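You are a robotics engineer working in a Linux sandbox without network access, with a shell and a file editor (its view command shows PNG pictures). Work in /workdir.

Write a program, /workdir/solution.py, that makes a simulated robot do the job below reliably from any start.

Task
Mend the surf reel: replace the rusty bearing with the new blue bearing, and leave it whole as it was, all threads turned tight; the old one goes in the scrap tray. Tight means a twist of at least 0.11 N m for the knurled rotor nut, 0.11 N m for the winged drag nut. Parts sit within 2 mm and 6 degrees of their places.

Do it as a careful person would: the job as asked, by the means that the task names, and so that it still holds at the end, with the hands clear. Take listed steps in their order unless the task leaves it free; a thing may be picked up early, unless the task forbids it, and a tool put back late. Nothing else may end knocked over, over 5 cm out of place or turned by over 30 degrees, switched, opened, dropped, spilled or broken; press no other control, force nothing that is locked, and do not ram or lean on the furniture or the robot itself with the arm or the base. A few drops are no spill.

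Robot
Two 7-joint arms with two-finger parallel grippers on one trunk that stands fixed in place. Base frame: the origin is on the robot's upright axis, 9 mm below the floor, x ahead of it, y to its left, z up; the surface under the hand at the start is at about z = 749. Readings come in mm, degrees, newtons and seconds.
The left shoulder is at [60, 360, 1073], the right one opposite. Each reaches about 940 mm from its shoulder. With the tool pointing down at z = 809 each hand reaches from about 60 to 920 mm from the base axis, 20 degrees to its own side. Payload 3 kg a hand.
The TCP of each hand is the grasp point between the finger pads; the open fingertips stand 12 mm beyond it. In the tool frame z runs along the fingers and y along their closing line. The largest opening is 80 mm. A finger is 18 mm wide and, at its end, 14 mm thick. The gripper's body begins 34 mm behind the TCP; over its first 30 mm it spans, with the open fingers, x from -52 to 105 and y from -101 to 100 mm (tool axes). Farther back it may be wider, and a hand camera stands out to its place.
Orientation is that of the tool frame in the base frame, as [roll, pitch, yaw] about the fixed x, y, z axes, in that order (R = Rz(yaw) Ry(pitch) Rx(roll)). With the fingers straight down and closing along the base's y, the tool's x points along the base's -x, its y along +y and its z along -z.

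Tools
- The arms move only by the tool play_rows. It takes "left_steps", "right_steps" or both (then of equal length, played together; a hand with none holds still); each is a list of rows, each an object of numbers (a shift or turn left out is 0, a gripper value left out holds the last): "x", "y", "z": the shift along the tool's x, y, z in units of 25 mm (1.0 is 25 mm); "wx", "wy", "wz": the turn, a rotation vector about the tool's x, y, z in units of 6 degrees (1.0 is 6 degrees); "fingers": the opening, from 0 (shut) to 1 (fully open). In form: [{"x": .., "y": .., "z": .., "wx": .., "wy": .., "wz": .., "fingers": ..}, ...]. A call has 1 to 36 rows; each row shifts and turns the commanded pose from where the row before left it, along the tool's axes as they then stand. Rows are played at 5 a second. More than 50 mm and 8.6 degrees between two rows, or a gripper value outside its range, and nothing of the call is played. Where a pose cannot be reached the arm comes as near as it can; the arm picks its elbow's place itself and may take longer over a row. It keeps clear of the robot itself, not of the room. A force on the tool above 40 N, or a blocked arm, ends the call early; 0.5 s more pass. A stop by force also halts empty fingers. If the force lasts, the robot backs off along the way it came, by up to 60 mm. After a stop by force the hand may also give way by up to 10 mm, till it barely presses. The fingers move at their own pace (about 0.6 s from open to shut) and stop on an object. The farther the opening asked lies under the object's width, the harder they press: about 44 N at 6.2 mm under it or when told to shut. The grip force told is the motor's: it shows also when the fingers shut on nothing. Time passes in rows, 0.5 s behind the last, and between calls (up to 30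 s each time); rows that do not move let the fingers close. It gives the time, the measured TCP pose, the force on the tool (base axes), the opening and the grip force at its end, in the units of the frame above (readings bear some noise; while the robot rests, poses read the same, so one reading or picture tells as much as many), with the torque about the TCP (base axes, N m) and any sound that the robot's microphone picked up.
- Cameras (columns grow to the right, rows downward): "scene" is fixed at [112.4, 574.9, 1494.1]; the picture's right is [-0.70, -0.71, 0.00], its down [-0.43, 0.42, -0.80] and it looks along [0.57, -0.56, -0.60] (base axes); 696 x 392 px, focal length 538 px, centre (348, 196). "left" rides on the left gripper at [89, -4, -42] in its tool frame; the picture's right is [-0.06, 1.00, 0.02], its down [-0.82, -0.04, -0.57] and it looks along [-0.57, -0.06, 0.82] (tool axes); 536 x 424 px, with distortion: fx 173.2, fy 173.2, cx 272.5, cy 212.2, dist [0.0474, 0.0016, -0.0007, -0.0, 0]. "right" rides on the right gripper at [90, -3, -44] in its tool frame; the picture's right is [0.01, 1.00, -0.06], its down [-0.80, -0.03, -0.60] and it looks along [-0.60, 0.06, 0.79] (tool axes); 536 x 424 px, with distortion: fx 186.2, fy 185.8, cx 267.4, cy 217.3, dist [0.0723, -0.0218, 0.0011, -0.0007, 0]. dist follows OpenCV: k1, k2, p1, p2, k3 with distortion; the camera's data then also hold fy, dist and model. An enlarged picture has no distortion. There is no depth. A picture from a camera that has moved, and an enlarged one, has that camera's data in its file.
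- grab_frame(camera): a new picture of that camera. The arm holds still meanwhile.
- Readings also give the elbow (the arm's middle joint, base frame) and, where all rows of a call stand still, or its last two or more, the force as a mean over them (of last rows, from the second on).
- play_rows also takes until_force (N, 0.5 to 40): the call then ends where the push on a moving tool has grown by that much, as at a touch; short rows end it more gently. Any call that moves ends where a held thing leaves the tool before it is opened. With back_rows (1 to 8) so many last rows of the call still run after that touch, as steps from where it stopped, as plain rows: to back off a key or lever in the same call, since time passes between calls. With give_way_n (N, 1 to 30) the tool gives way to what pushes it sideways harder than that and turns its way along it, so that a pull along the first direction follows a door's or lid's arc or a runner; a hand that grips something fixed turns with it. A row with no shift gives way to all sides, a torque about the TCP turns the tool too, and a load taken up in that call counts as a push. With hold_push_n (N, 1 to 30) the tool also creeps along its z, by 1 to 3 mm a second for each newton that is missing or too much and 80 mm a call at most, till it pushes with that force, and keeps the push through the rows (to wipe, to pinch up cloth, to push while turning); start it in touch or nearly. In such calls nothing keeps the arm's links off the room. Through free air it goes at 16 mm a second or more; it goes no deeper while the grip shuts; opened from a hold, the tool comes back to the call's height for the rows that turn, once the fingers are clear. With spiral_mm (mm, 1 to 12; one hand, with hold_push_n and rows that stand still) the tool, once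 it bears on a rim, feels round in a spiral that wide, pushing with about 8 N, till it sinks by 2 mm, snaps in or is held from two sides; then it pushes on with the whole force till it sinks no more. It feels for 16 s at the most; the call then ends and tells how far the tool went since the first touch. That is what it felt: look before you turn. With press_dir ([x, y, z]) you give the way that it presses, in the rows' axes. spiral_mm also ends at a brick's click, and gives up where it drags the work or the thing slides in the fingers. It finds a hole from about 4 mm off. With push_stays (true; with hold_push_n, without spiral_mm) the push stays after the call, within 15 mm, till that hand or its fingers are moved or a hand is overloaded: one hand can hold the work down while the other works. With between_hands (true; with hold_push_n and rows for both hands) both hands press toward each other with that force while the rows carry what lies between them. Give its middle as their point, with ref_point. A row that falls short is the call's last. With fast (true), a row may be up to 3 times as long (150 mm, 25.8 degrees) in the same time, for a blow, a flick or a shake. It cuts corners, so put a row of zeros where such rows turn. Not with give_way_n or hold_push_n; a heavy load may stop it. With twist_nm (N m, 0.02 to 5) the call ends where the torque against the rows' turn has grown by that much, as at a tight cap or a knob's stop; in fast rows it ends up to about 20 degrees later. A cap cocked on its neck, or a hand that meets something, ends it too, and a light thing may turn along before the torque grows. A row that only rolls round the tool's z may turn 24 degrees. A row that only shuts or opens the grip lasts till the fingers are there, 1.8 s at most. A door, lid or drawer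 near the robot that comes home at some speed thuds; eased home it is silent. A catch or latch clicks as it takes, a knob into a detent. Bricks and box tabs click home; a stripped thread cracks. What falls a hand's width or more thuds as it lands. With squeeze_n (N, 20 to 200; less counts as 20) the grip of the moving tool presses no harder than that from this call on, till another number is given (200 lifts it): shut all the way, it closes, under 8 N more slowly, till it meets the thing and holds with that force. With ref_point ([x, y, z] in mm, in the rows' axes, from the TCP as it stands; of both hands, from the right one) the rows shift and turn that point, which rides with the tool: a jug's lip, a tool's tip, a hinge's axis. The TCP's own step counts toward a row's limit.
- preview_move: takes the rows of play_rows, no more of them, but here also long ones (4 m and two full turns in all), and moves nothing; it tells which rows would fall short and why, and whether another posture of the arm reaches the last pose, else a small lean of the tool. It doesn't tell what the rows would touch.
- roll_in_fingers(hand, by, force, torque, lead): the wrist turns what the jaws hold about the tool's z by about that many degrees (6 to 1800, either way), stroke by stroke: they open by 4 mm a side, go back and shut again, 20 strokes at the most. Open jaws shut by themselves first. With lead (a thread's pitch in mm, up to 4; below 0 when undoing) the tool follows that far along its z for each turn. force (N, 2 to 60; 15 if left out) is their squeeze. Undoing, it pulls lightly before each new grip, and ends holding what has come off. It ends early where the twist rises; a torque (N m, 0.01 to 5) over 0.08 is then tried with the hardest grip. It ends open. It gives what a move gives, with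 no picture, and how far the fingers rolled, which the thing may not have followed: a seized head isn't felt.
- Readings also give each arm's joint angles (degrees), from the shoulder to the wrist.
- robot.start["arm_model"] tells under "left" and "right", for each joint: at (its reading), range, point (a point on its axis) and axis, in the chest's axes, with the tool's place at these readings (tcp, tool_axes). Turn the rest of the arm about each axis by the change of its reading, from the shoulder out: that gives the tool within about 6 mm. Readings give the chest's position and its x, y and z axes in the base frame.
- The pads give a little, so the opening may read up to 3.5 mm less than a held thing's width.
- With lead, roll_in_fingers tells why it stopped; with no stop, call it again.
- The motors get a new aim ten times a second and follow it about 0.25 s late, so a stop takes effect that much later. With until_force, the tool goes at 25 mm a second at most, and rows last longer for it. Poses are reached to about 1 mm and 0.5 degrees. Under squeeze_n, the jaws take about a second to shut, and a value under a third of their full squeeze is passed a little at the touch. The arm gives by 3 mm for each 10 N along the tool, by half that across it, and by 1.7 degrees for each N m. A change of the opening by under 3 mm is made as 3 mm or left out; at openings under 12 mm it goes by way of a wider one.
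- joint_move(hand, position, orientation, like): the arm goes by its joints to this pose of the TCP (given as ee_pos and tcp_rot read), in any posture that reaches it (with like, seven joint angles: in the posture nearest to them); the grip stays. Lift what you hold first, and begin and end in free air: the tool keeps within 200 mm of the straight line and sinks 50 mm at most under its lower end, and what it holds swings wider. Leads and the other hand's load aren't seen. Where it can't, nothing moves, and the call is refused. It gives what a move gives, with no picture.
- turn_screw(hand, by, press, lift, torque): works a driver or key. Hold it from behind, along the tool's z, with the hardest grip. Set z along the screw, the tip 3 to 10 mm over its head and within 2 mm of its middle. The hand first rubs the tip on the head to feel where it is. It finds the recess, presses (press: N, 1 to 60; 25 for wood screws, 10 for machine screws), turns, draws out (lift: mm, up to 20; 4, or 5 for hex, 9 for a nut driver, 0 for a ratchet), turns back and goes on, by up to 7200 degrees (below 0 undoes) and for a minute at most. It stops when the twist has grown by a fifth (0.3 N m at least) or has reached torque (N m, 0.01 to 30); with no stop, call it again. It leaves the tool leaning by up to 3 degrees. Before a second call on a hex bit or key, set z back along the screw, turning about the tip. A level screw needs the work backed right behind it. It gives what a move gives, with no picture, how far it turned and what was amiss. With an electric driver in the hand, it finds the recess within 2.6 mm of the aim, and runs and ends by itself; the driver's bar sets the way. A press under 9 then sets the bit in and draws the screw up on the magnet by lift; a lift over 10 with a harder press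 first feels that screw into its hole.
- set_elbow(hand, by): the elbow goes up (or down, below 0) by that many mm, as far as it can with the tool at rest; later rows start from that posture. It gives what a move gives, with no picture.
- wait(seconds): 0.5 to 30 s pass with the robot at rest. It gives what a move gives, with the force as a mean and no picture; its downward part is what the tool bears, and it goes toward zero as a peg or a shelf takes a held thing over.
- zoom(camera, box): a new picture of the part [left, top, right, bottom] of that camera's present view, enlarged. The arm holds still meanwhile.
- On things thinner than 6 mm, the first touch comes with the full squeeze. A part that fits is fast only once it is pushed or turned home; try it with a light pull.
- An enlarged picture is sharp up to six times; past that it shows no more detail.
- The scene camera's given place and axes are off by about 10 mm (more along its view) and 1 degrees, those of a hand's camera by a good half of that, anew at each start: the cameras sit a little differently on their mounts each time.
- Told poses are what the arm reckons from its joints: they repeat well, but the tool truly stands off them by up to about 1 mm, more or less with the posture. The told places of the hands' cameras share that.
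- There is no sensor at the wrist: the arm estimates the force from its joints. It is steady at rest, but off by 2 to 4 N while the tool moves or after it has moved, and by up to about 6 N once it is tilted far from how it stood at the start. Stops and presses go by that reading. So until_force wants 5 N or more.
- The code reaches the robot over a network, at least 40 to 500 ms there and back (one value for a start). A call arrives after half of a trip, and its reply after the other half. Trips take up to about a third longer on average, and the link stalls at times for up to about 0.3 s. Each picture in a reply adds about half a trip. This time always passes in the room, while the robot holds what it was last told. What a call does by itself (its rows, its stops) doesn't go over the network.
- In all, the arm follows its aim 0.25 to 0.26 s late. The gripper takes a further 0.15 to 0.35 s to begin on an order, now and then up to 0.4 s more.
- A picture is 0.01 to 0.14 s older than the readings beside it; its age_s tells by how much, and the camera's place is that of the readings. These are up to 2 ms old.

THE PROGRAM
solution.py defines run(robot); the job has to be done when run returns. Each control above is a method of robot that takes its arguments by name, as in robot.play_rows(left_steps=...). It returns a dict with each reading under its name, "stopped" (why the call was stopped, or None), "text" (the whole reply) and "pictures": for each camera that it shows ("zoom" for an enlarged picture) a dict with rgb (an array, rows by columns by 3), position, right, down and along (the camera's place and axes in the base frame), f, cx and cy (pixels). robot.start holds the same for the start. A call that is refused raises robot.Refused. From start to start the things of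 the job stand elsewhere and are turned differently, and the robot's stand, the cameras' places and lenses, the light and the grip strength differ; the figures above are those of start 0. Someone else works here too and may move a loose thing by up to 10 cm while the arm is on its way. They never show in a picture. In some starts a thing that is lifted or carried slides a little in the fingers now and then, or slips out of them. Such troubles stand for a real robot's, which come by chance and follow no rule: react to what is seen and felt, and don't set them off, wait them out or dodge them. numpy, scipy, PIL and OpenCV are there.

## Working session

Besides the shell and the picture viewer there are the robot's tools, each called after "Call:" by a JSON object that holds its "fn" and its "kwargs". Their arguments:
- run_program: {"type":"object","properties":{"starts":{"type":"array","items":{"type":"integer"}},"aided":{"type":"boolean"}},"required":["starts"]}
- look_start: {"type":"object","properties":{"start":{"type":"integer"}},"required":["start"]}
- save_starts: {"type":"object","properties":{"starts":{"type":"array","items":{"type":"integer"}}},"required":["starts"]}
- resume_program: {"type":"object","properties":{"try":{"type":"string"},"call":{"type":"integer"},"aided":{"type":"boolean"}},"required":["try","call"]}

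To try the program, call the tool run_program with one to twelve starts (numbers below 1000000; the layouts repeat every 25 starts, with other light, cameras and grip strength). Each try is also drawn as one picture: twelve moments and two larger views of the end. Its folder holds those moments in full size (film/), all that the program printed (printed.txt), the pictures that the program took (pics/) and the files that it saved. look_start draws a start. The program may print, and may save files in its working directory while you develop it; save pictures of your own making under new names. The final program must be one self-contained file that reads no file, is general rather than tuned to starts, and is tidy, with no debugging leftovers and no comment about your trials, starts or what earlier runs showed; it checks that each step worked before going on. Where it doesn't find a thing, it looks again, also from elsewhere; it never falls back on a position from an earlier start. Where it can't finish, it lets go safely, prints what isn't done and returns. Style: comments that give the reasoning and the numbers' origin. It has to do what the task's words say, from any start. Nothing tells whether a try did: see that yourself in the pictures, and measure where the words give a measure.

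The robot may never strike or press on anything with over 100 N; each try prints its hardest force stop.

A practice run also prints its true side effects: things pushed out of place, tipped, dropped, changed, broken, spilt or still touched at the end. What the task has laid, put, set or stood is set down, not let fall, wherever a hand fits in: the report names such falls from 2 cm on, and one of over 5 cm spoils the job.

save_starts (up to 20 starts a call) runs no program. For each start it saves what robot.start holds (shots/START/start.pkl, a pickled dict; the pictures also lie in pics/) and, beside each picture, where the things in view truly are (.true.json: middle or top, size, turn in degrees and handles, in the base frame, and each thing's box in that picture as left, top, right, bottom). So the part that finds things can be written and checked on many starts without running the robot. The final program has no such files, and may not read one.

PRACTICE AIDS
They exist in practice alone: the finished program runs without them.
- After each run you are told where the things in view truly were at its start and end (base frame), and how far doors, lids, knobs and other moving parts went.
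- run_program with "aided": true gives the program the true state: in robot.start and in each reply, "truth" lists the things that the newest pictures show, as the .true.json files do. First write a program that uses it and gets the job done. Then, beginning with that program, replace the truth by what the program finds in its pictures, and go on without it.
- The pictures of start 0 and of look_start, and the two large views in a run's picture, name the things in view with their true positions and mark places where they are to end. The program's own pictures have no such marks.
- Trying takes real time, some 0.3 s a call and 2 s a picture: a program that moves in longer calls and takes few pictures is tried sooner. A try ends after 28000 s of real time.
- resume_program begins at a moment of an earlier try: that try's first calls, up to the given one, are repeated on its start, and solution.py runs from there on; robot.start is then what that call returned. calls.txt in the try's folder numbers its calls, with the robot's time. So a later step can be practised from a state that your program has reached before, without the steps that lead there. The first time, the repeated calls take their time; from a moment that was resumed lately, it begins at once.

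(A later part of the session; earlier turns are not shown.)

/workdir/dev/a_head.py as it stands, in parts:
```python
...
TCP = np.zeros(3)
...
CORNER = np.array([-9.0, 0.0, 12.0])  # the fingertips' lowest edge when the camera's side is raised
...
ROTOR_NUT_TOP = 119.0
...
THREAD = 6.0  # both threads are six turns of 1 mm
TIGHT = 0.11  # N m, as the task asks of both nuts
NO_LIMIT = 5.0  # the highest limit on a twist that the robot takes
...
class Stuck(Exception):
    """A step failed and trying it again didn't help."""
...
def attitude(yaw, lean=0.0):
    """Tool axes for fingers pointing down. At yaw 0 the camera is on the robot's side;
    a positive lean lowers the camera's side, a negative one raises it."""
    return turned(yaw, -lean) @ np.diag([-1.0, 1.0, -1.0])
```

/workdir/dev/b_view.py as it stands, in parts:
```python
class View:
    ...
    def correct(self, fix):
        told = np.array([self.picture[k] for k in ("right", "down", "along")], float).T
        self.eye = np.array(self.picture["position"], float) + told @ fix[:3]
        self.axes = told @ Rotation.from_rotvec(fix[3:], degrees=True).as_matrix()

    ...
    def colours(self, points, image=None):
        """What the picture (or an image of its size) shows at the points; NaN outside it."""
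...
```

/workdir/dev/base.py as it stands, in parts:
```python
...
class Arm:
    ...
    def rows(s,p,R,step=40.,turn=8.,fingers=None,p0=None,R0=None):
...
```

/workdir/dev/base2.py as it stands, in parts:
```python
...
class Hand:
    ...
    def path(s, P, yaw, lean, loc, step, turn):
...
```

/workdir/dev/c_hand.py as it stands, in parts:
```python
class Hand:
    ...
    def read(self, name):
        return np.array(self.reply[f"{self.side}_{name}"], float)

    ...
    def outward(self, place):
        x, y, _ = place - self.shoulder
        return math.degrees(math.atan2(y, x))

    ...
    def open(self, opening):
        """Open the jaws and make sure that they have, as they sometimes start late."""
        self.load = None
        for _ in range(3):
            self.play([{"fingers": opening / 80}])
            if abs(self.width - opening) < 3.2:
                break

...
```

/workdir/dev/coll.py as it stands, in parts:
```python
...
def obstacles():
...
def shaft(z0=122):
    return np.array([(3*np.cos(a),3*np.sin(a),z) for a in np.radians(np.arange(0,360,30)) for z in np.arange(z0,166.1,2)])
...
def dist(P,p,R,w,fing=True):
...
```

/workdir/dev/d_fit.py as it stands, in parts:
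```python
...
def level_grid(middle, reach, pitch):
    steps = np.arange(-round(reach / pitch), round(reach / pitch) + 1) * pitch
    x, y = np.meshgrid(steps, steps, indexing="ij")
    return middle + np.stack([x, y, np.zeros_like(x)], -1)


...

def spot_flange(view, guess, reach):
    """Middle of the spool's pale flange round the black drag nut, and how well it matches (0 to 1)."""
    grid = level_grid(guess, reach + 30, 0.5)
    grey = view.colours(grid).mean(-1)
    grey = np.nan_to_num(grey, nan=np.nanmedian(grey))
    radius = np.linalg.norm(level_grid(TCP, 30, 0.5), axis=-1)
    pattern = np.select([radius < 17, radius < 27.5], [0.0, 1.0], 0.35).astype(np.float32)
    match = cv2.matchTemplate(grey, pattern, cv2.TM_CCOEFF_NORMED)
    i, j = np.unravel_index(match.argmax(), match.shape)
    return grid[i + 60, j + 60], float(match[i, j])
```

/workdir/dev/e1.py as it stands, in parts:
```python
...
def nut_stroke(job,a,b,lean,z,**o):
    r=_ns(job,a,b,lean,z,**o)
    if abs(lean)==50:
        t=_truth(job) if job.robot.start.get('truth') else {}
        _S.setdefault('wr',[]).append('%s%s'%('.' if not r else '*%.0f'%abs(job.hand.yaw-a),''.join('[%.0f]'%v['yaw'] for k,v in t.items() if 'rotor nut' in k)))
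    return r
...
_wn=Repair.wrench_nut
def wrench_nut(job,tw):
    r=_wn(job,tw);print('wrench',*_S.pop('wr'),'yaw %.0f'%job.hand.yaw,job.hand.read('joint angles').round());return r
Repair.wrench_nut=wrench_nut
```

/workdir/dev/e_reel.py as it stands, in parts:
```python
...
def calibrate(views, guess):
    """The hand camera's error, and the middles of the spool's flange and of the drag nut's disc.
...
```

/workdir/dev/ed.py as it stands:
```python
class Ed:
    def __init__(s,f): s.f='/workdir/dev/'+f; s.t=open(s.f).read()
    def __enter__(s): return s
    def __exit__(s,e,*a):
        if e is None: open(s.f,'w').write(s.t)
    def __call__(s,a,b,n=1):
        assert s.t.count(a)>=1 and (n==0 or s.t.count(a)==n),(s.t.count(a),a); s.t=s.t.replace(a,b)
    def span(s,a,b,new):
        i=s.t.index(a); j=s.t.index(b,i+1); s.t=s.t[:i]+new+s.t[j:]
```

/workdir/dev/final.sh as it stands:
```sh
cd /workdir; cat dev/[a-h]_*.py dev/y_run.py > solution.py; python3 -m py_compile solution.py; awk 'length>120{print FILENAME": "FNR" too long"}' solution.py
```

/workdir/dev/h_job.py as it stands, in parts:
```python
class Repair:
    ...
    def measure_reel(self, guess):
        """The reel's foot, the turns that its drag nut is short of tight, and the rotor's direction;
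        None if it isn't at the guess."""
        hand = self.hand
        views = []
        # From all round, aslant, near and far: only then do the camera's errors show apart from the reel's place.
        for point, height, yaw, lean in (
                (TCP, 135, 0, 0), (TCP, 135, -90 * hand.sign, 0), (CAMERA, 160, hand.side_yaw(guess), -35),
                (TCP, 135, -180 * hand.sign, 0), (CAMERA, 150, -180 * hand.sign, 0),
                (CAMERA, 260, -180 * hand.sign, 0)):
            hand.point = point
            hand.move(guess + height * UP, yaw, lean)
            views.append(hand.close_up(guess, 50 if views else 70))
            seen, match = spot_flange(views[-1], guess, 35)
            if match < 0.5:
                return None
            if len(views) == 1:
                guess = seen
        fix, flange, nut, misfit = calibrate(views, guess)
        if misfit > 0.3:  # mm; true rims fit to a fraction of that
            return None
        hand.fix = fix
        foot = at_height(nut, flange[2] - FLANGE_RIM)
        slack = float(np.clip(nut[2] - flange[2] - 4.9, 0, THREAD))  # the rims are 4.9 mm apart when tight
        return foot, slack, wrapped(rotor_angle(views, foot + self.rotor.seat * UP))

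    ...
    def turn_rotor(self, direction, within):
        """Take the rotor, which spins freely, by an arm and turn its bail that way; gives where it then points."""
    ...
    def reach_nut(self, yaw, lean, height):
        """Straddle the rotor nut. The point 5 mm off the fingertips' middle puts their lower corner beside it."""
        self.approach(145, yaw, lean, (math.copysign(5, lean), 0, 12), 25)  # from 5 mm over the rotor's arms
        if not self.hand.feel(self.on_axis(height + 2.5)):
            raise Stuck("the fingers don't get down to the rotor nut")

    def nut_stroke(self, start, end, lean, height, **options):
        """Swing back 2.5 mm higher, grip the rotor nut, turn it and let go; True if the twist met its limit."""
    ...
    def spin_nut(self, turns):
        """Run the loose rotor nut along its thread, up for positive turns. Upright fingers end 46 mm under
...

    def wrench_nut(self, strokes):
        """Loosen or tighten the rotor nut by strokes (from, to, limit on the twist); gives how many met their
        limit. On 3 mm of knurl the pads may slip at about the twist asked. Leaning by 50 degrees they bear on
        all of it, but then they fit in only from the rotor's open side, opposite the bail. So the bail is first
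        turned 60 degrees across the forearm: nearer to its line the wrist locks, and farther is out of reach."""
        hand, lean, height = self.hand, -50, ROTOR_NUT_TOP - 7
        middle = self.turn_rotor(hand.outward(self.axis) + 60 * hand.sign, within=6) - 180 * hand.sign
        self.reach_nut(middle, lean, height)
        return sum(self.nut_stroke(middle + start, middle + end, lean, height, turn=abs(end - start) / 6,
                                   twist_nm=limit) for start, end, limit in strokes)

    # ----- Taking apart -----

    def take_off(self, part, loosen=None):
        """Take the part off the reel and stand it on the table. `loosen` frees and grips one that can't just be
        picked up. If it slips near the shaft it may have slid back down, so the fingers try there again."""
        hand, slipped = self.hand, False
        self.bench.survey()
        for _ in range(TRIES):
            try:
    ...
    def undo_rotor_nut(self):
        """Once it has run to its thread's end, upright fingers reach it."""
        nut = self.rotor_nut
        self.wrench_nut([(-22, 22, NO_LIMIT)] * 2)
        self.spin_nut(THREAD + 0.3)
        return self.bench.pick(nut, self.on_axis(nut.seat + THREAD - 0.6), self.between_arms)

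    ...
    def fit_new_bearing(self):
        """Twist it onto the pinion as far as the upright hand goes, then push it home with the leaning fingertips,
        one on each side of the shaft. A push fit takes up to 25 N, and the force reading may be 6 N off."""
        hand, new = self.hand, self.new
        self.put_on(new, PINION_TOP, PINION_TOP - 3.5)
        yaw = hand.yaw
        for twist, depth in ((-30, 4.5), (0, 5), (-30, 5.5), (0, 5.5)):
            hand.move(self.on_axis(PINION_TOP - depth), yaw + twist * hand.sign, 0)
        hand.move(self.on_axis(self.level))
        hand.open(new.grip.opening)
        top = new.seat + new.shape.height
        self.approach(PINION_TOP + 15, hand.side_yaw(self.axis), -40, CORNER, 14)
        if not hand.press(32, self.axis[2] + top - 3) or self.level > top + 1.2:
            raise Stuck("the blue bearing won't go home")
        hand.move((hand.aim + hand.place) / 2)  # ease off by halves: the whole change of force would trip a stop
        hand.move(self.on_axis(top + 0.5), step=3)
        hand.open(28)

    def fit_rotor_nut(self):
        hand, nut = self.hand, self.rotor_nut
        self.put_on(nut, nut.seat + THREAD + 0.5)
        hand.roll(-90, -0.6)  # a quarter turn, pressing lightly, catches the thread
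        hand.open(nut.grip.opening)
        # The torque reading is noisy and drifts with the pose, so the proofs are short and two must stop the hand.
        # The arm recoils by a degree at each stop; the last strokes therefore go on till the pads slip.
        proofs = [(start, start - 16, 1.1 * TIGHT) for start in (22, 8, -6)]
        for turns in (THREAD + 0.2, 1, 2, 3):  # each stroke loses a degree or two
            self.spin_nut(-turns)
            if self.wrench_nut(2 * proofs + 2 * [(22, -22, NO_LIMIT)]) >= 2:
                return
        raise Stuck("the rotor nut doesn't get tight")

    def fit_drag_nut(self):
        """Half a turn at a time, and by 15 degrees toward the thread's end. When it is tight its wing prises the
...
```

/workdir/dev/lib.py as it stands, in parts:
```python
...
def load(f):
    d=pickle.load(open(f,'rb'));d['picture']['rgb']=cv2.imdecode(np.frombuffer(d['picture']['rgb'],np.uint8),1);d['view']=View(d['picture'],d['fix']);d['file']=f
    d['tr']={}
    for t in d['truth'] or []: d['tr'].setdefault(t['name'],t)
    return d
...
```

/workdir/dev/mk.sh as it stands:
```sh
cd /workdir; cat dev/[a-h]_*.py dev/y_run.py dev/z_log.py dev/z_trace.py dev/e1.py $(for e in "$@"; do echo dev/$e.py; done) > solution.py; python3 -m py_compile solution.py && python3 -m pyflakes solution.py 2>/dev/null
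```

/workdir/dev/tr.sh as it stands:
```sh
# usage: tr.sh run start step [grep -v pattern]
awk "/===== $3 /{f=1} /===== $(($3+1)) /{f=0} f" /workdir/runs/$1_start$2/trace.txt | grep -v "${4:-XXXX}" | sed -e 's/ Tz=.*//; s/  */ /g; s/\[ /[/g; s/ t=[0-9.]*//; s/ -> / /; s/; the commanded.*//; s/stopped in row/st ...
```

View /workdir/pics/m.png

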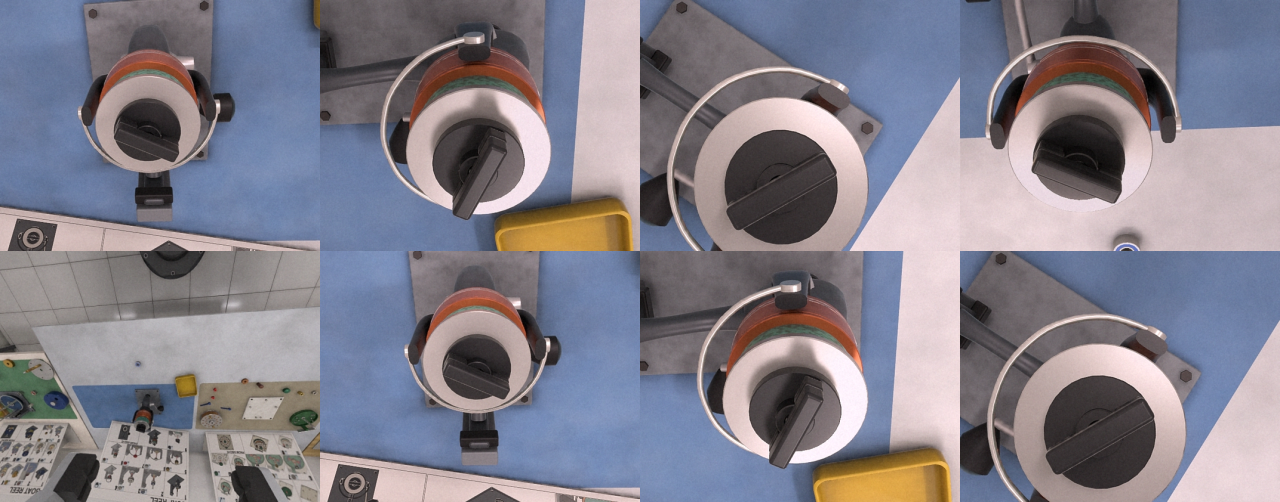

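```bash
cd /workdir; sh dev/tr.sh 082 234 15 | tail -42
```

```text
 pick rotor -25.5 20 True #742 r at=[0. 0.1 84. ] y=-25 l=0 w=7.3 F=[-0.4 2.3 0.4]
 move -38.5 True #743 r at=[0.2 0.3 84.1] y=-39 l=0 w=7.3 F=[-0.4 0.5 1.5]
 travel 0 True #745 r at=[0.1 -1. 268.1] y=0 l=0 w=16.4 F=[0.1 0.1 1. ]
 roll 180 True #748 r at=[0.2 -1.5 268. ] y=180 l=0 w=16.4 F=[-1. 1.6 1.1]
 move 142.0 -50 True #753 r at=[-0.1 -0.4 145.7] y=142 l=-50 w=25.2 F=[-0.7 0. 0.6]
 feel True #753 r at=[-0.1 -0.4 145.7] y=142 l=-50 w=25.2 F=[-0.7 0. 0.6]
 travel 142.0 -50 25 True #753 r at=[-0.1 -0.4 145.7] y=142 l=-50 w=25.2 F=[-0.7 0. 0.6]
 move True #754 r at=[-0.3 0.7 144.5] y=142 l=-50 w=25.2 F=[-0.5 0.4 1.3]
 move True #755 r at=[0.1 -0.6 144.7] y=142 l=-50 w=25.2 F=[-0.8 0.7 1.3]
 move True #756 r at=[-0.4 0.6 144.7] y=142 l=-50 w=25.2 F=[-0.6 1. 0.3]
 move True #757 r at=[0.1 -0.6 145.7] y=142 l=-50 w=25.2 F=[0.6 0.4 0.4]
 move True #758 r at=[0.2 -0.5 144.4] y=142 l=-50 w=25.2 F=[-0.7 0.6 1.2]
 move True #759 r at=[-0.3 0.6 144.6] y=142 l=-50 w=25.2 F=[0.3 0.3 1.7]
 settle None #759 r at=[-0.3 0.6 144.6] y=142 l=-50 w=25.2 F=[0.3 0.3 1.7]
 move 142.0 -50 True #760 r at=[0. 0.5 114.1] y=142 l=-50 w=25.2 F=[-0.3 0.4 1.9]
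 feel True #760 r at=[0. 0.5 114.1] y=142 l=-50 w=25.2 F=[-0.3 0.4 1.9]
 grip 19.1 True #762 r at=[-0. -0.2 112. ] y=164 l=-50 w=19.3 F=[0.3 -1.6 -0.1]
 | stop 3 (right hand): the torque grew by the amount asked
 move 148.0 -50 False #763 r at=[-0.8 -0.2 111.8] y=159 l=-50 w=19.1 F=[0.4 -2. 0.2]
 grip 19.1 True #766 r at=[-0.2 -0.3 112.2] y=150 l=-50 w=18.9 F=[-0.4 -0.7 0.8]
 move 134.0 -50 True #767 r at=[-0.4 0.2 112.4] y=134 l=-50 w=19.3 F=[-0.6 -1. 4.5]
 grip 19.1 True #770 r at=[0. -0.2 112.4] y=136 l=-50 w=19.3 F=[-0.6 1.1 0.4]
 | stop 2 (right hand): the torque grew by the amount asked
 move 120.0 -50 False #771 r at=[-0.2 -0. 112.4] y=135 l=-50 w=19.3 F=[-0.4 3. 1. ]
 grip 19.1 True #774 r at=[-5.4 1. 114.5] y=164 l=-50 w=18.5 F=[-13.7 -0.4 7.7]
 move 148.0 -50 True #775 r at=[-8.2 4.6 119.4] y=148 l=-50 w=5.5 F=[-23.9 -1.5 18.7]
 grip 19.1 True #778 r at=[-4.6 1.1 114.1] y=164 l=-50 w=18.9 F=[-14.5 2.5 6. ]
 | stop 6 (right hand): the torque grew by the amount asked
 move 148.0 -50 False #779 r at=[-2.6 1.1 113.8] y=152 l=-50 w=18.9 F=[-0.9 1.7 -0.6]
 grip 19.1 True #782 r at=[-0.1 -0.4 111.9] y=150 l=-50 w=18.9 F=[-0.9 1.9 1.1]
 | stop 2 (right hand): the torque grew by the amount asked
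 move 134.0 -50 False #783 r at=[-0.3 -0.1 111.9] y=149 l=-50 w=19.1 F=[0.2 0.3 0.5]
 grip 19.1 True #786 r at=[-0.2 -0.2 112.1] y=136 l=-50 w=19.3 F=[-0.5 0. 0.9]
 | stop 2 (right hand): the torque grew by the amount asked
 move 120.0 -50 False #787 r at=[-0.5 -0. 112.1] y=136 l=-50 w=19.3 F=[-2. 0.6 1.6]
 grip 19.1 False #790 r at=[-6.3 1.3 117.5] y=164 l=-50 w=14.9 F=[-19.2 -3.4 12.3]
 grip 19.1 False #793 r at=[-5.7 1.3 117.7] y=164 l=-50 w=15.8 F=[-18.2 -2.6 13.6]
 grip 19.1 False #796 r at=[-5.6 1. 117.8] y=164 l=-50 w=15.8 F=[-17.3 -3.3 14.2]
 grip 19.1 False #799 r at=[-5.8 1.2 117.8] y=164 l=-50 w=15.8 F=[-18.5 -5.2 14.1]
 move 164.0 -50 True #802 r at=[0.4 0.1 229.6] y=164 l=-50 w=32.8 F=[0.3 1.2 0.1]
 feel True #802 r at=[0.4 0.1 229.6] y=164 l=-50 w=32.8 F=[0.3 1.2 0.1]
 move 0.0 0.0 True #803 r at=[-382.3 -496.4 440.7] y=0 l=0 w=32.8 F=[-0.5 1.5 1.4]
```

```bash
cd /workdir; cat runs/076_start178/printed.txt | cut -c1-200; grep -h wrench runs/07[35]_*/printed.txt | cut -c1-120; cat > /tmp/c4.py <<'E'
import sys; sys.path.insert(0,'/workdir/dev')
from coll import *
exec(open('/workdir/dev/a_head.py').read())
O=obstacles();S=shaft()
for lean in (-50,-55,-60):
 for pz in (12,10):
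  for z,w in ((112,19),(112,23),(112,25),(114.5,23),(114.5,25)):
    pt=np.array([-5,0,pz]);out=[]
    for az in (0,4,8,10,12,14,16,18,22):
        R=attitude(az+180,lean);p=np.array([0,0,z])-R@pt
        out.append('%d:%.1f'%(az,min(dist(O,p,R,w))))
    if pz==12: print(lean,z,w,*out)
E
python3 /tmp/c4.py
```

```text
[ -1.   -0.1 112.2] 3 49.80000000000001
1 deep fast undo 15 32 47
deep slow undo 97 do 80 62 46 30 14 1 0 0
deep fast undo 13 do 1 0 0 0 0 0 0 0
deep long undo 13 do 0 0 0 0
deep long slow undo 12 do 0 0 0 0
shallow undo 12 do 0 0 0 0
shallow slow undo 12 do 0 0 0 0
shallow short undo 12 do 5 4 4 4 4 4 4 4
wrench 1 .[-80] .[-71] .[-56] yaw 12 [  -2.   43.   21.   96. -106.   30.  114.]
wrench 1 .[-73] .[-57] .[-40] yaw 9 [ 96.  54. -67. 135. -19. -14.  84.]
wrench 1 .[-77] .[-61] .[-46] yaw 4 [ 90.  55. -62. 130. -16. -16.  77.]
wrench -1 .[36] .[36] *6[36] .[36] *4[36] *1[37] *1[39] *1[39] yaw 4 [ -29.   52.   65.  124. -126.   61.  117.]
wrench 1 *4[-87] .[-71] .[-55] yaw 6 [ -15.   46.   36.  101. -126.   25.  112.]
wrench -1 *15[51] *15[51] *4[51] *3[51] *1[52] *0[52] *0[52] *1[52] yaw 6 [ -17.   48.   39.  102. -126.   27.  110.]
wrench 1 .[-95] .[-95] .[-94] yaw 3 [ -23.   52.   59.  116. -125.   56.  115.]
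wrench 1 .[-62] .[-62] .[-62] yaw 4 [ -23.   53.   60.  116. -124.   58.  116.]
wrench 1 .[-73] .[-57] .[-42] yaw 8 [101.  55. -66. 134. -20.  -9.  89.]
wrench 1 .[-85] .[-74] .[-64] yaw 13 [ 44.  54. -34.  97. -34. -19.  59.]
wrench 1 .[1] .[1] .[1] yaw 14 [   0.   50.   20.   86. -117.   11.  106.]
-50 112 19 0:2.6 4:2.6 8:1.9 10:1.1 12:0.3 14:-0.5 16:-1.3 18:-2.0 22:-2.1
-50 112 23 0:2.6 4:2.2 8:0.5 10:-0.1 12:-0.9 14:-1.7 16:-2.0 18:-2.1 22:-2.1
-50 112 25 0:2.6 4:1.4 8:-0.2 10:-0.9 12:-1.7 14:-2.0 16:-2.1 18:-2.1 22:-2.2
-50 114.5 23 0:4.0 4:2.4 8:1.0 10:0.3 12:-0.5 14:-1.3 16:-2.1 18:-2.0 22:-2.1
-50 114.5 25 0:3.2 4:1.6 8:0.2 10:-0.5 12:-1.3 14:-2.1 16:-2.0 18:-2.0 22:-2.2
-55 112 19 0:2.3 4:2.3 8:2.3 10:2.3 12:1.4 14:0.6 16:-0.2 18:-1.1 22:-2.1
-55 112 23 0:2.3 4:2.3 8:1.8 10:1.0 12:0.2 14:-0.6 16:-1.5 18:-1.9 22:-2.1
-55 112 25 0:2.3 4:2.3 8:1.0 10:0.2 12:-0.6 14:-1.5 16:-2.0 18:-2.0 22:-2.1
-55 114.5 23 0:4.8 4:3.7 8:1.8 10:0.9 12:0.1 14:-0.7 16:-1.5 18:-2.0 22:-2.1
-55 114.5 25 0:4.7 4:2.9 8:1.1 10:0.1 12:-0.5 14:-1.1 16:-1.9 18:-2.0 22:-2.1
-60 112 19 0:2.1 4:2.1 8:2.1 10:2.1 12:2.1 14:1.8 16:0.8 18:-0.1 22:-1.6
-60 112 23 0:2.1 4:2.1 8:2.1 10:2.1 12:1.3 14:0.4 16:-0.5 18:-1.4 22:-2.2
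-60 112 25 0:2.1 4:2.1 8:2.1 10:1.3 12:0.4 14:-0.4 16:-1.3 18:-1.8 22:-2.2
-60 114.5 23 0:4.6 4:4.6 8:3.1 10:2.2 12:1.2 14:0.4 16:-0.5 18:-1.3 22:-2.2
-60 114.5 25 0:4.6 4:4.1 8:2.4 10:1.4 12:0.4 14:-0.3 16:-1.0 18:-1.9 22:-2.1
```

```bash
cd /workdir; for s in 225 227 228 211; do grep -h -B3 -A2 "passed its limit" runs/082_start$s/trace.txt | grep -v TRUTH | sed 's/ j=.*//; s/  */ /g; s/(the readings.*//; s/ t=[0-9.]*//' | cut -c1-150; echo; done
```

```text
 feel -> False #459 l at=[ 0.1 0.6 90.7] y=-132 l=-40 w=27.7 g=0 F=[-2.5 -0.4 2.2] Tz=-0.18
 move -152.1 -40 -> True #461 l at=[-0. 0.3 91. ] y=-152 l=-40 w=27.7 g=0 F=[-1.5 -0.4 -0.9] Tz=-0.07
 settle 0.5 -> None #461 l at=[-0. 0.3 91. ] y=-152 l=-40 w=27.7 g=0 F=[-1.5 -0.4 -0.9] Tz=-0.07
 | stopped in row 1 (left hand): the force on the tool passed its limit at 40 N 
 grip 20.7 -> False #462 l at=[-0.3 1.7 90.6] y=-152 l=-40 w=15.5 g=0 F=[-3.9 -0.7 0.6] Tz=-0.29
 move 1.0 0.0 -> True #466 l at=[ -0.2 0.4 134.2] y=1 l=0 w=32.3 g=0 F=[-2.2 -0.8 0.6] Tz=0.09
--
 move -> True #556 l at=[ 0.5 -0.7 98.1] y=-132 l=-40 w=14.2 g=2 F=[-5.8 5.2 32.3] Tz=-0.09
 press 32 845.1 -> True #556 l at=[ 0.5 -0.7 98.1] y=-132 l=-40 w=14.2 g=2 F=[-5.8 5.2 32.3] Tz=-0.09
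 move -> True #557 l at=[ 0.5 -0.7 98.1] y=-132 l=-40 w=14.2 g=2 F=[-6.4 4.1 18.3] Tz=-0.07
 | stopped in row 3 (left hand): the force on the tool passed its limit at 40 N 
 move -> False #558 l at=[ 0.4 -1. 98.6] y=-132 l=-40 w=13.9 g=0 F=[-2.6 -0.8 2.1] Tz=-0.08
===== 13 refit the retainer

 move -> True #545 r at=[ 0.8 0.5 98.6] y=125 l=-40 w=14.5 g=2 F=[-6.6 -5.2 31.9] Tz=0.02
 press 32 833.0 -> True #545 r at=[ 0.8 0.5 98.6] y=125 l=-40 w=14.5 g=2 F=[-6.6 -5.2 31.9] Tz=0.02
 move -> True #546 r at=[ 0.9 0.4 98.6] y=125 l=-40 w=14.5 g=2 F=[-1.4 -1.5 16.7] Tz=0.01
 | stopped in row 4 (right hand): the force on the tool passed its limit at 40 N 
 move -> False #547 r at=[ 0.5 0.6 99.1] y=125 l=-40 w=13.8 g=0 F=[ 2. 1.4 -0.1] Tz=-0.08
===== 13 refit the retainer

 move -> True #534 l at=[ 1. -1. 98.3] y=-133 l=-40 w=14.8 g=2 F=[-5.7 7.4 32.5] Tz=-0.01
 press 32 829.4 -> True #534 l at=[ 1. -1. 98.3] y=-133 l=-40 w=14.8 g=2 F=[-5.7 7.4 32.5] Tz=-0.01
 move -> True #535 l at=[ 1. -1.1 98.3] y=-133 l=-40 w=14.8 g=3 F=[-4.7 5.5 18.7] Tz=-0.04
 | stopped in row 3 (left hand): the force on the tool passed its limit at 40 N 
 move -> False #536 l at=[ 1. -0.7 98.8] y=-133 l=-40 w=14.2 g=0 F=[ 0.7 -0.1 1.6] Tz=-0.07
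===== 13 refit the retainer

 move -129.5 25 -> True #624 l at=[ 0.5 0.4 115.4] y=-130 l=25 w=19.2 g=42 F=[ 7.3 0.8 -1. ] Tz=-0.02
 grip 19.1 -> True #627 l at=[ -0.2 0.2 115.5] y=-42 l=25 w=19.2 g=42 F=[-0.4 -1. -1.1] Tz=-0.17
 move -129.5 25 -> True #628 l at=[ 0.3 0.5 115.7] y=-130 l=25 w=19.2 g=42 F=[ 2.8 0.7 -0.5] Tz=0.06
 | stopped in row 16 (left hand): the force on the tool passed its limit at 40 N 
 grip 19.1 -> True #631 l at=[ -0.1 0. 115.9] y=-41 l=25 w=19.0 g=42 F=[ 1.9 -0.4 0.1] Tz=-0.26
 move -129.5 25 -> True #632 l at=[ 0.3 0.1 115.5] y=-130 l=25 w=19.0 g=42 F=[-0.4 1.5 -1. ] Tz=0.05
--
 move -129.5 25 -> True #676 l at=[ 0.4 0.3 115.4] y=-130 l=25 w=19.2 g=42 F=[0.9 0.3 0.7] Tz=0.03
 grip 19.1 -> True #679 l at=[ 0.2 -0.1 115.9] y=-42 l=25 w=19.2 g=42 F=[-0.8 0. 0.3] Tz=-0.02
 move -129.5 25 -> True #680 l at=[ 0.1 -0.1 115.7] y=-130 l=25 w=19.2 g=42 F=[ 3.9 -2.1 -0.2] Tz=-0.02
 | stopped in row 16 (left hand): the force on the tool passed its limit at 40 N 
 grip 19.1 -> True #683 l at=[ 0.3 -0. 116.3] y=-41 l=25 w=19.2 g=42 F=[-0.6 -2.5 -1.1] Tz=0.06
 move -129.5 25 -> True #684 l at=[ -0.1 -0. 116.1] y=-130 l=25 w=19.2 g=42 F=[ 0.7 -4.1 0.6] Tz=0.07
```

```bash
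cd /workdir; sh dev/tr.sh 082 225 10 "settle" | cut -c1-110 | head -60; cat > /tmp/f.py <<'E'
exec(open('/workdir/dev/lib.py').read())
seen=set();rows=[]
for d in sorted(glob.glob('/workdir/runs/0[5-8]*_start*')):
    s=d.split('start')[1]
    fs=sorted(glob.glob(d+'/v00[0-5]_00*.pkl'))
    if s in seen or len(fs)<4: continue
    seen.add(s);D=[load(f) for f in fs];D=[x for x in D if x['target'] is not None][:4 if s=='232' else 6]
    m=[spot_flange(x['view'],x['target'],35)[1] for x in D]
    m2=[max(spot_flange(x['view'],x['target']+(x['view'].eye-x['target'])*k,35)[1] for k in (-.08,-.04,0,.04,.08)) for x in D]
    mis=calibrate([x['view'] for x in D],D[1]['target'])
    rows.append((min(m),min(m2),s,np.array(m),mis[3],mis[0]))
rows.sort(key=lambda r:r[0])
for r in rows[:14]: print('%.2f %.2f'%r[:2],r[2],r[3],'%.3f'%r[4],r[5].round(1))
print(len(rows),np.median([r[0] for r in rows]),sorted(round(r[4],3) for r in rows)[-6:])
E
python3 /tmp/f.py
```

```text
===== 10 take off the rusty bearing
 travel 0.0 True #421 l at=[-140. -2.5 349.8] y=0 l=0 w=42.9 F=[-3.8 0.3 0.2]
 move -132.1 -40 True #426 l at=[0.1 -0.1 136. ] y=-132 l=-40 w=28.1 F=[-1.4 1.5 2.8]
 feel True #426 l at=[0.1 -0.1 136. ] y=-132 l=-40 w=28.1 F=[-1.4 1.5 2.8]
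 travel -132.1 -40 28 True #426 l at=[0.1 -0.1 136. ] y=-132 l=-40 w=28.1 F=[-1.4 1.5 2.8]
 move -132.1 -40 True #427 l at=[0.2 -0.5 93.8] y=-132 l=-40 w=28.1 F=[-2.9 1.2 2.5]
 feel True #427 l at=[0.2 -0.5 93.8] y=-132 l=-40 w=28.1 F=[-2.9 1.2 2.5]
 | stop 8 (left hand): force changed by as much as was asked
 move -132.1 -40 False #428 l at=[0.2 -0.4 90.8] y=-132 l=-40 w=28.1 F=[-3.6 0.9 2.6]
 move -132.1 -40 True #429 l at=[0.2 0.4 93.4] y=-132 l=-40 w=28.1 F=[-3.5 1.1 1.1]
 | stop 7 (left hand): force changed by as much as was asked
 move -132.1 -40 False #430 l at=[-0.5 -0.2 90.8] y=-132 l=-40 w=28.1 F=[-3. 1.2 2.3]
 feel False #430 l at=[-0.5 -0.2 90.8] y=-132 l=-40 w=28.1 F=[-3. 1.2 2.3]
 move -152.1 -40 True #432 l at=[-0.3 1. 91.3] y=-152 l=-40 w=28.1 F=[-2.8 1.1 -1.3]
 move True #433 l at=[0.7 -0.1 91. ] y=-152 l=-40 w=28.1 F=[-3.7 1.5 -1.7]
 move True #434 l at=[-0.1 -0.2 91.2] y=-152 l=-40 w=28.1 F=[-3.1 0.6 -1.5]
 grip 20.7 True #435 l at=[-0.1 -0.1 91.2] y=-152 l=-40 w=20.8 F=[-3.1 1.1 -1.7]
 move -112.1 True #436 l at=[-0.5 -0.7 92.8] y=-112 l=-40 w=20.5 F=[-1.6 -2. -6.4]
 move -152.1 True #437 l at=[-0.6 -0.2 94.4] y=-152 l=-40 w=20.5 F=[-4.6 -2.1 -8.2]
 move -112.1 True #438 l at=[-0.6 -0.5 95.9] y=-112 l=-40 w=20.5 F=[-1.4 -2.7 -7.4]
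 move -152.1 True #439 l at=[-0.6 -0.2 97.3] y=-152 l=-40 w=20.5 F=[-6.1 -1.5 -6.1]
 move -152.1 -40 True #441 l at=[0. -0.2 91.2] y=-152 l=-40 w=27.7 F=[-1.6 0.4 1.9]
 grip 20.7 True #442 l at=[-0.2 -0.2 91.2] y=-152 l=-40 w=20.8 F=[-1.4 0.5 1.6]
 move -112.1 True #443 l at=[-0.3 -0.4 94.2] y=-112 l=-40 w=20.8 F=[-1.5 -3.4 -15.9]
 move -152.1 True #444 l at=[-0.3 -0. 98.1] y=-152 l=-40 w=20.8 F=[-4.7 -1. -15.5]
 move -112.1 True #445 l at=[-0.4 -0.3 101.8] y=-112 l=-40 w=20.8 F=[-2.9 -2. -12.1]
 move -152.1 True #446 l at=[-0.2 0.1 105.8] y=-152 l=-40 w=20.8 F=[-3.4 -2.4 -17.1]
 move -112.1 True #447 l at=[-0.1 0. 109.7] y=-112 l=-40 w=20.8 F=[-3.7 -2.9 -14.5]
 move -152.1 True #448 l at=[-0.1 0.3 114.9] y=-152 l=-40 w=20.8 F=[-4.4 -2. -14.6]
 move -112.1 True #449 l at=[-0.1 0.4 121.9] y=-112 l=-40 w=20.8 F=[-2.9 0.4 -0.2]
 move -152.1 True #450 l at=[-0.6 -0. 129.5] y=-152 l=-40 w=20.8 F=[-1.3 0. -1.6]
 | stop 6 (left hand): force changed by as much as was asked
 move -132.1 -40 True #455 l at=[-0. -0.3 136.3] y=-132 l=-40 w=27.7 F=[-3.4 -0.8 1.7]
 feel True #455 l at=[-0. -0.3 136.3] y=-132 l=-40 w=27.7 F=[-3.4 -0.8 1.7]
 travel -132.1 -40 28 True #455 l at=[-0. -0.3 136.3] y=-132 l=-40 w=27.7 F=[-3.4 -0.8 1.7]
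 move -132.1 -40 True #456 l at=[-0. -0.1 93.9] y=-132 l=-40 w=27.7 F=[-2.7 0.5 2.3]
 feel True #456 l at=[-0. -0.1 93.9] y=-132 l=-40 w=27.7 F=[-2.7 0.5 2.3]
 | stop 9 (left hand): force changed by as much as was asked
 move -132.1 -40 False #457 l at=[-0. -0.1 90.8] y=-132 l=-40 w=27.7 F=[-2. 0.7 2.4]
 move -132.1 -40 True #458 l at=[-0.1 0.8 93.5] y=-132 l=-40 w=27.7 F=[-2.7 0. 1. ]
 | stop 6 (left hand): force changed by as much as was asked
 move -132.1 -40 False #459 l at=[0.1 0.6 90.7] y=-132 l=-40 w=27.7 F=[-2.5 -0.4 2.2]
 feel False #459 l at=[0.1 0.6 90.7] y=-132 l=-40 w=27.7 F=[-2.5 -0.4 2.2]
 move -152.1 -40 True #461 l at=[-0. 0.3 91. ] y=-152 l=-40 w=27.7 F=[-1.5 -0.4 -0.9]
 | stop 1 (left hand): force passed its limit at 40 N (the readings are from after the stop)
 grip 20.7 False #462 l at=[-0.3 1.7 90.6] y=-152 l=-40 w=15.5 F=[-3.9 -0.7 0.6]
 move 1.0 0.0 True #466 l at=[-0.2 0.4 134.2] y=1 l=0 w=32.3 F=[-2.2 -0.8 0.6]
 feel True #466 l at=[-0.2 0.4 134.2] y=1 l=0 w=32.3 F=[-2.2 -0.8 0.6]
 travel 1.0 0.0 32 True #466 l at=[-0.2 0.4 134.2] y=1 l=0 w=32.3 F=[-2.2 -0.8 0.6]
 move 1.0 0.0 True #467 l at=[0.1 0.4 121.1] y=1 l=0 w=32.3 F=[-3.5 0.1 0.6]
 feel True #467 l at=[0.1 0.4 121.1] y=1 l=0 w=32.3 F=[-3.5 0.1 0.6]
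 grip 20.7 200 True #468 l at=[0.1 0.4 121.1] y=1 l=0 w=20.5 F=[-3.4 -0.2 0.9]
 pick rusty bearing 1.0 True #468 l at=[-0. 0.4 121. ] y=1 l=0 w=20.5 F=[-3.4 -0.2 0.9]
 move 1.0 0.0 True #469 l at=[-0.4 0.4 172.4] y=1 l=0 w=20.5 F=[-1.8 0.3 1.4]
 move 0.0 0.0 True #471 l at=[-119.7 -190. 11.9] y=0 l=0 w=20.5 F=[-2.8 1.2 -0.4]
 feel True #471 l at=[-119.7 -190. 11.9] y=0 l=0 w=20.5 F=[-2.8 1.2 -0.4]
 travel 0.0 0.0 True #471 l at=[-119.7 -190. 11.9] y=0 l=0 w=20.5 F=[-2.8 1.2 -0.4]
 | stop 7 (left hand): force changed by as much as was asked
 move 0.0 0.0 False #472 l at=[-119.4 -190.2 3.5] y=0 l=0 w=20.5 F=[-1.3 1.7 0.7]
 move 0.0 0.0 True #473 l at=[-120.1 -190.5 6.7] y=0 l=0 w=20.5 F=[-2.3 2.7 -1.8]
0.49 0.60 232 [0.58 0.56 0.63 0.49] 0.045 [ 5.9 -7.1 19.1 -0.3  0.9  0.3]
0.53 0.60 154 [0.82 0.81 0.84 0.69 0.53 0.73] 0.054 [-10.    1.6   4.8  -0.3   0.5  -0.5]
0.55 0.63 235 [0.69 0.73 0.71 0.55 0.65 0.75] 0.066 [-3.3  7.4 -6.2 -0.6 -0.3  0.7]
0.57 0.73 153 [0.77 0.66 0.57 0.67 0.62 0.75] 0.054 [ -4.5  -2.4 -10.6   0.1  -0.4  -0.3]
0.58 0.68 108 [0.68 0.67 0.66 0.58 0.67 0.8 ] 0.076 [ 2.3  0.2 13.9 -0.5 -0.2  0.2]
0.60 0.68 204 [0.83 0.75 0.79 0.76 0.6  0.7 ] 0.067 [-7.7  1.5  2.3 -0.1 -0.6  0.2]
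0.60 0.70 205 [0.73 0.7  0.62 0.64 0.6  0.73] 0.067 [  2.5   4.1 -16.6   0.   -0.5  -1.2]
0.60 0.70 84 [0.69 0.73 0.68 0.6  0.75 0.84] 0.058 [-2.2  4.3 14.5 -0.1  0.1  0.5]
0.62 0.63 234 [0.79 0.81 0.81 0.62 0.85 0.9 ] 0.056 [ 4.1 -1.  -2.1  0.2 -0.1  1. ]
0.62 0.68 186 [0.74 0.76 0.81 0.62 0.78 0.87] 0.104 [-1.6 -0.3  3.3 -0.3  0.3  0.3]
0.62 0.72 207 [0.77 0.69 0.62 0.7  0.67 0.77] 0.060 [ -4.3  -0.5 -13.4  -0.    0.1  -0. ]
0.62 0.62 9 [0.8  0.79 0.84 0.62 0.83 0.88] 0.057 [ 0.8  5.1 -2.5  0.1  0.5 -0. ]
0.63 0.66 55 [0.76 0.82 0.86 0.63 0.81 0.9 ] 0.055 [2.4 1.3 0.4 0.4 0.3 0.6]
0.63 0.63 102 [0.8  0.8  0.83 0.63 0.85 0.89] 0.059 [-7.3 -1.3  1.5  0.1  0.4  0.1]
83 0.6813532710075378 [0.076, 0.076, 0.078, 0.078, 0.079, 0.104]
```

```bash
cd /workdir; python3 - <<'E'
import sys; sys.path.insert(0,'/workdir/dev')
from ed import Ed
with Ed('d_fit.py') as e:
    e.span('def spot_flange','    return grid[i + 60','''def spot_flange(view, guess, reach):
    """Middle of the spool's pale flange round the black drag nut, and how well it matches (0 to 1).
    The camera and the table may each be a centimetre or two off, so it may look up to 15 % larger or smaller."""
    grid = level_grid(guess, reach + 34, 0.5)
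    grey = view.colours(grid).mean(-1)
    grey = np.nan_to_num(grey, nan=np.nanmedian(grey))
    found = []
    for size in np.linspace(0.85, 1.15, 7):
        radius = np.linalg.norm(level_grid(TCP, 30 * size, 0.5), axis=-1) / size
        pattern = np.select([radius < 17, radius < 27.5], [0.0, 1.0], 0.35).astype(np.float32)
        _, match, _, (j, i) = cv2.minMaxLoc(cv2.matchTemplate(grey, pattern, cv2.TM_CCOEFF_NORMED))
        found.append((grid[i + len(pattern) // 2, j + len(pattern) // 2], match))
''')
    e('    return grid[i + 60, j + 60], float(match[i, j])','    return max(found, key=lambda each: each[1])')
with Ed('h_job.py') as e:
    e('''            if match < 0.5:
''','''            if match < 0.4:  # even against the pale table the flange gives 0.6
''')
    e.span('    def wrench_nut(','    # ----- Taking apart','''    def wrench_nut(self, way, limits):
        """Loosen (+1) or tighten (-1) the rotor nut, a stroke for each limit on the twist; gives how many met it.
        On 3 mm of knurl the pads may slip at about the twist asked. Leaning by 55 degrees they bear on all of it,
        but then they fit in only opposite the bail, with 9 degrees to spare each way. So the bail is first turned
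        60 degrees across the forearm: nearer to its line the wrist locks, and farther is out of reach."""
        hand, lean, height = self.hand, -55, ROTOR_NUT_TOP - 7
        middle = self.turn_rotor(hand.outward(self.axis) + 60 * hand.sign, within=8) - 180 * hand.sign
        self.reach_nut(middle, lean, height)
        return sum(self.nut_stroke(middle - 9 * way, middle + 9 * way, lean, height,
                                   turn=6 if limit == NO_LIMIT else 3, twist_nm=limit) for limit in limits)

''')
    e('self.wrench_nut([(-22, 22, NO_LIMIT)] * 2)','self.wrench_nut(+1, 4 * [NO_LIMIT])')
    e.span('''        # The torque reading is noisy''','''        raise Stuck("the rotor nut doesn't get tight")''','''        for turns in (THREAD + 0.2, 1, 2, 3):  # each stroke loses a degree or two
            self.spin_nut(-turns)
            # The torque reading is noisy, so two strokes must show the twist asked, and a tenth more. The arm
            # recoils by a degree at each such stop; the last strokes therefore go on till the pads slip.
            if self.wrench_nut(-1, 6 * [1.1 * TIGHT] + 3 * [NO_LIMIT]) >= 2:
                return
''')
    e('-40, CORNER, 14)','-40, CORNER, 15.5)  # on mid ring')
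E
cat > /tmp/f.py <<'E'
exec(open('/workdir/dev/lib.py').read())
new=spot_flange;ns={**globals()};exec(open('/workdir/dev/old/v4/d_fit.py').read(),ns);old=ns['spot_flange']
seen=set();rows=[];false=[]
for d in sorted(glob.glob('/workdir/runs/0[5-8]*_start*')):
    s=d.split('start')[1]
    fs=sorted(glob.glob(d+'/v00[0-5]_00*.pkl'))
    if s in seen or len(fs)<4: continue
    seen.add(s);D=[load(f) for f in fs];D=[x for x in D if x['target'] is not None][:4 if s=='232' else 6]
    m=[new(x['view'],x['target'],35)[1] for x in D];r=[]
    for spot_flange in (old,new):
        for x in D: x['view'].correct(np.zeros(6))
        r.append(calibrate([x['view'] for x in D],D[1]['target']))
    rows.append((min(m),s,np.linalg.norm(r[0][2]-r[1][2]),r[1][3]))
    if len(false)<25:
        for f in sorted(glob.glob(d+'/v*_01*.pkl'))[-2:]:
            x=load(f)
            if x['target'] is not None: false.append(new(x['view'],x['target']+(x['view'].eye-x['target'])*.3,35)[1])
rows.sort()
print([(round(r[0],2),r[1]) for r in rows[:6]],'max diff',sorted(round(r[2],2) for r in rows)[-4:],'misfit',max(r[3] for r in rows));print(np.sort(false))
E
python3 /tmp/f.py; sed -i 's/abs(lean)==50/abs(lean)>=50/; s/def wrench_nut(job,tw)/def wrench_nut(job,*tw)/; s/_wn(job,tw)/_wn(job,*tw)/' dev/e1.py; sh dev/final.sh; sh dev/mk.sh
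```

```text
[(0.6, '154'), (0.62, '235'), (0.62, '234'), (0.62, '9'), (0.63, '102'), (0.64, '232')] max diff [np.float64(0.0), np.float64(0.0), np.float64(0.01), np.float64(0.06)] misfit 0.1037650103834391
[0.27 0.3  0.31 0.34 0.34 0.34 0.35 0.36 0.36 0.36 0.37 0.38 0.39 0.4  0.41 0.41 0.43 0.44 0.45 0.45 0.45 0.46 0.47 0.47 0.47 0.49]
```

```bash
cd /workdir; sed -i 's/if match < 0.4:  # even/if match < 0.45:  # even/' dev/h_job.py; sh dev/mk.sh
```

```text
(no output)
```

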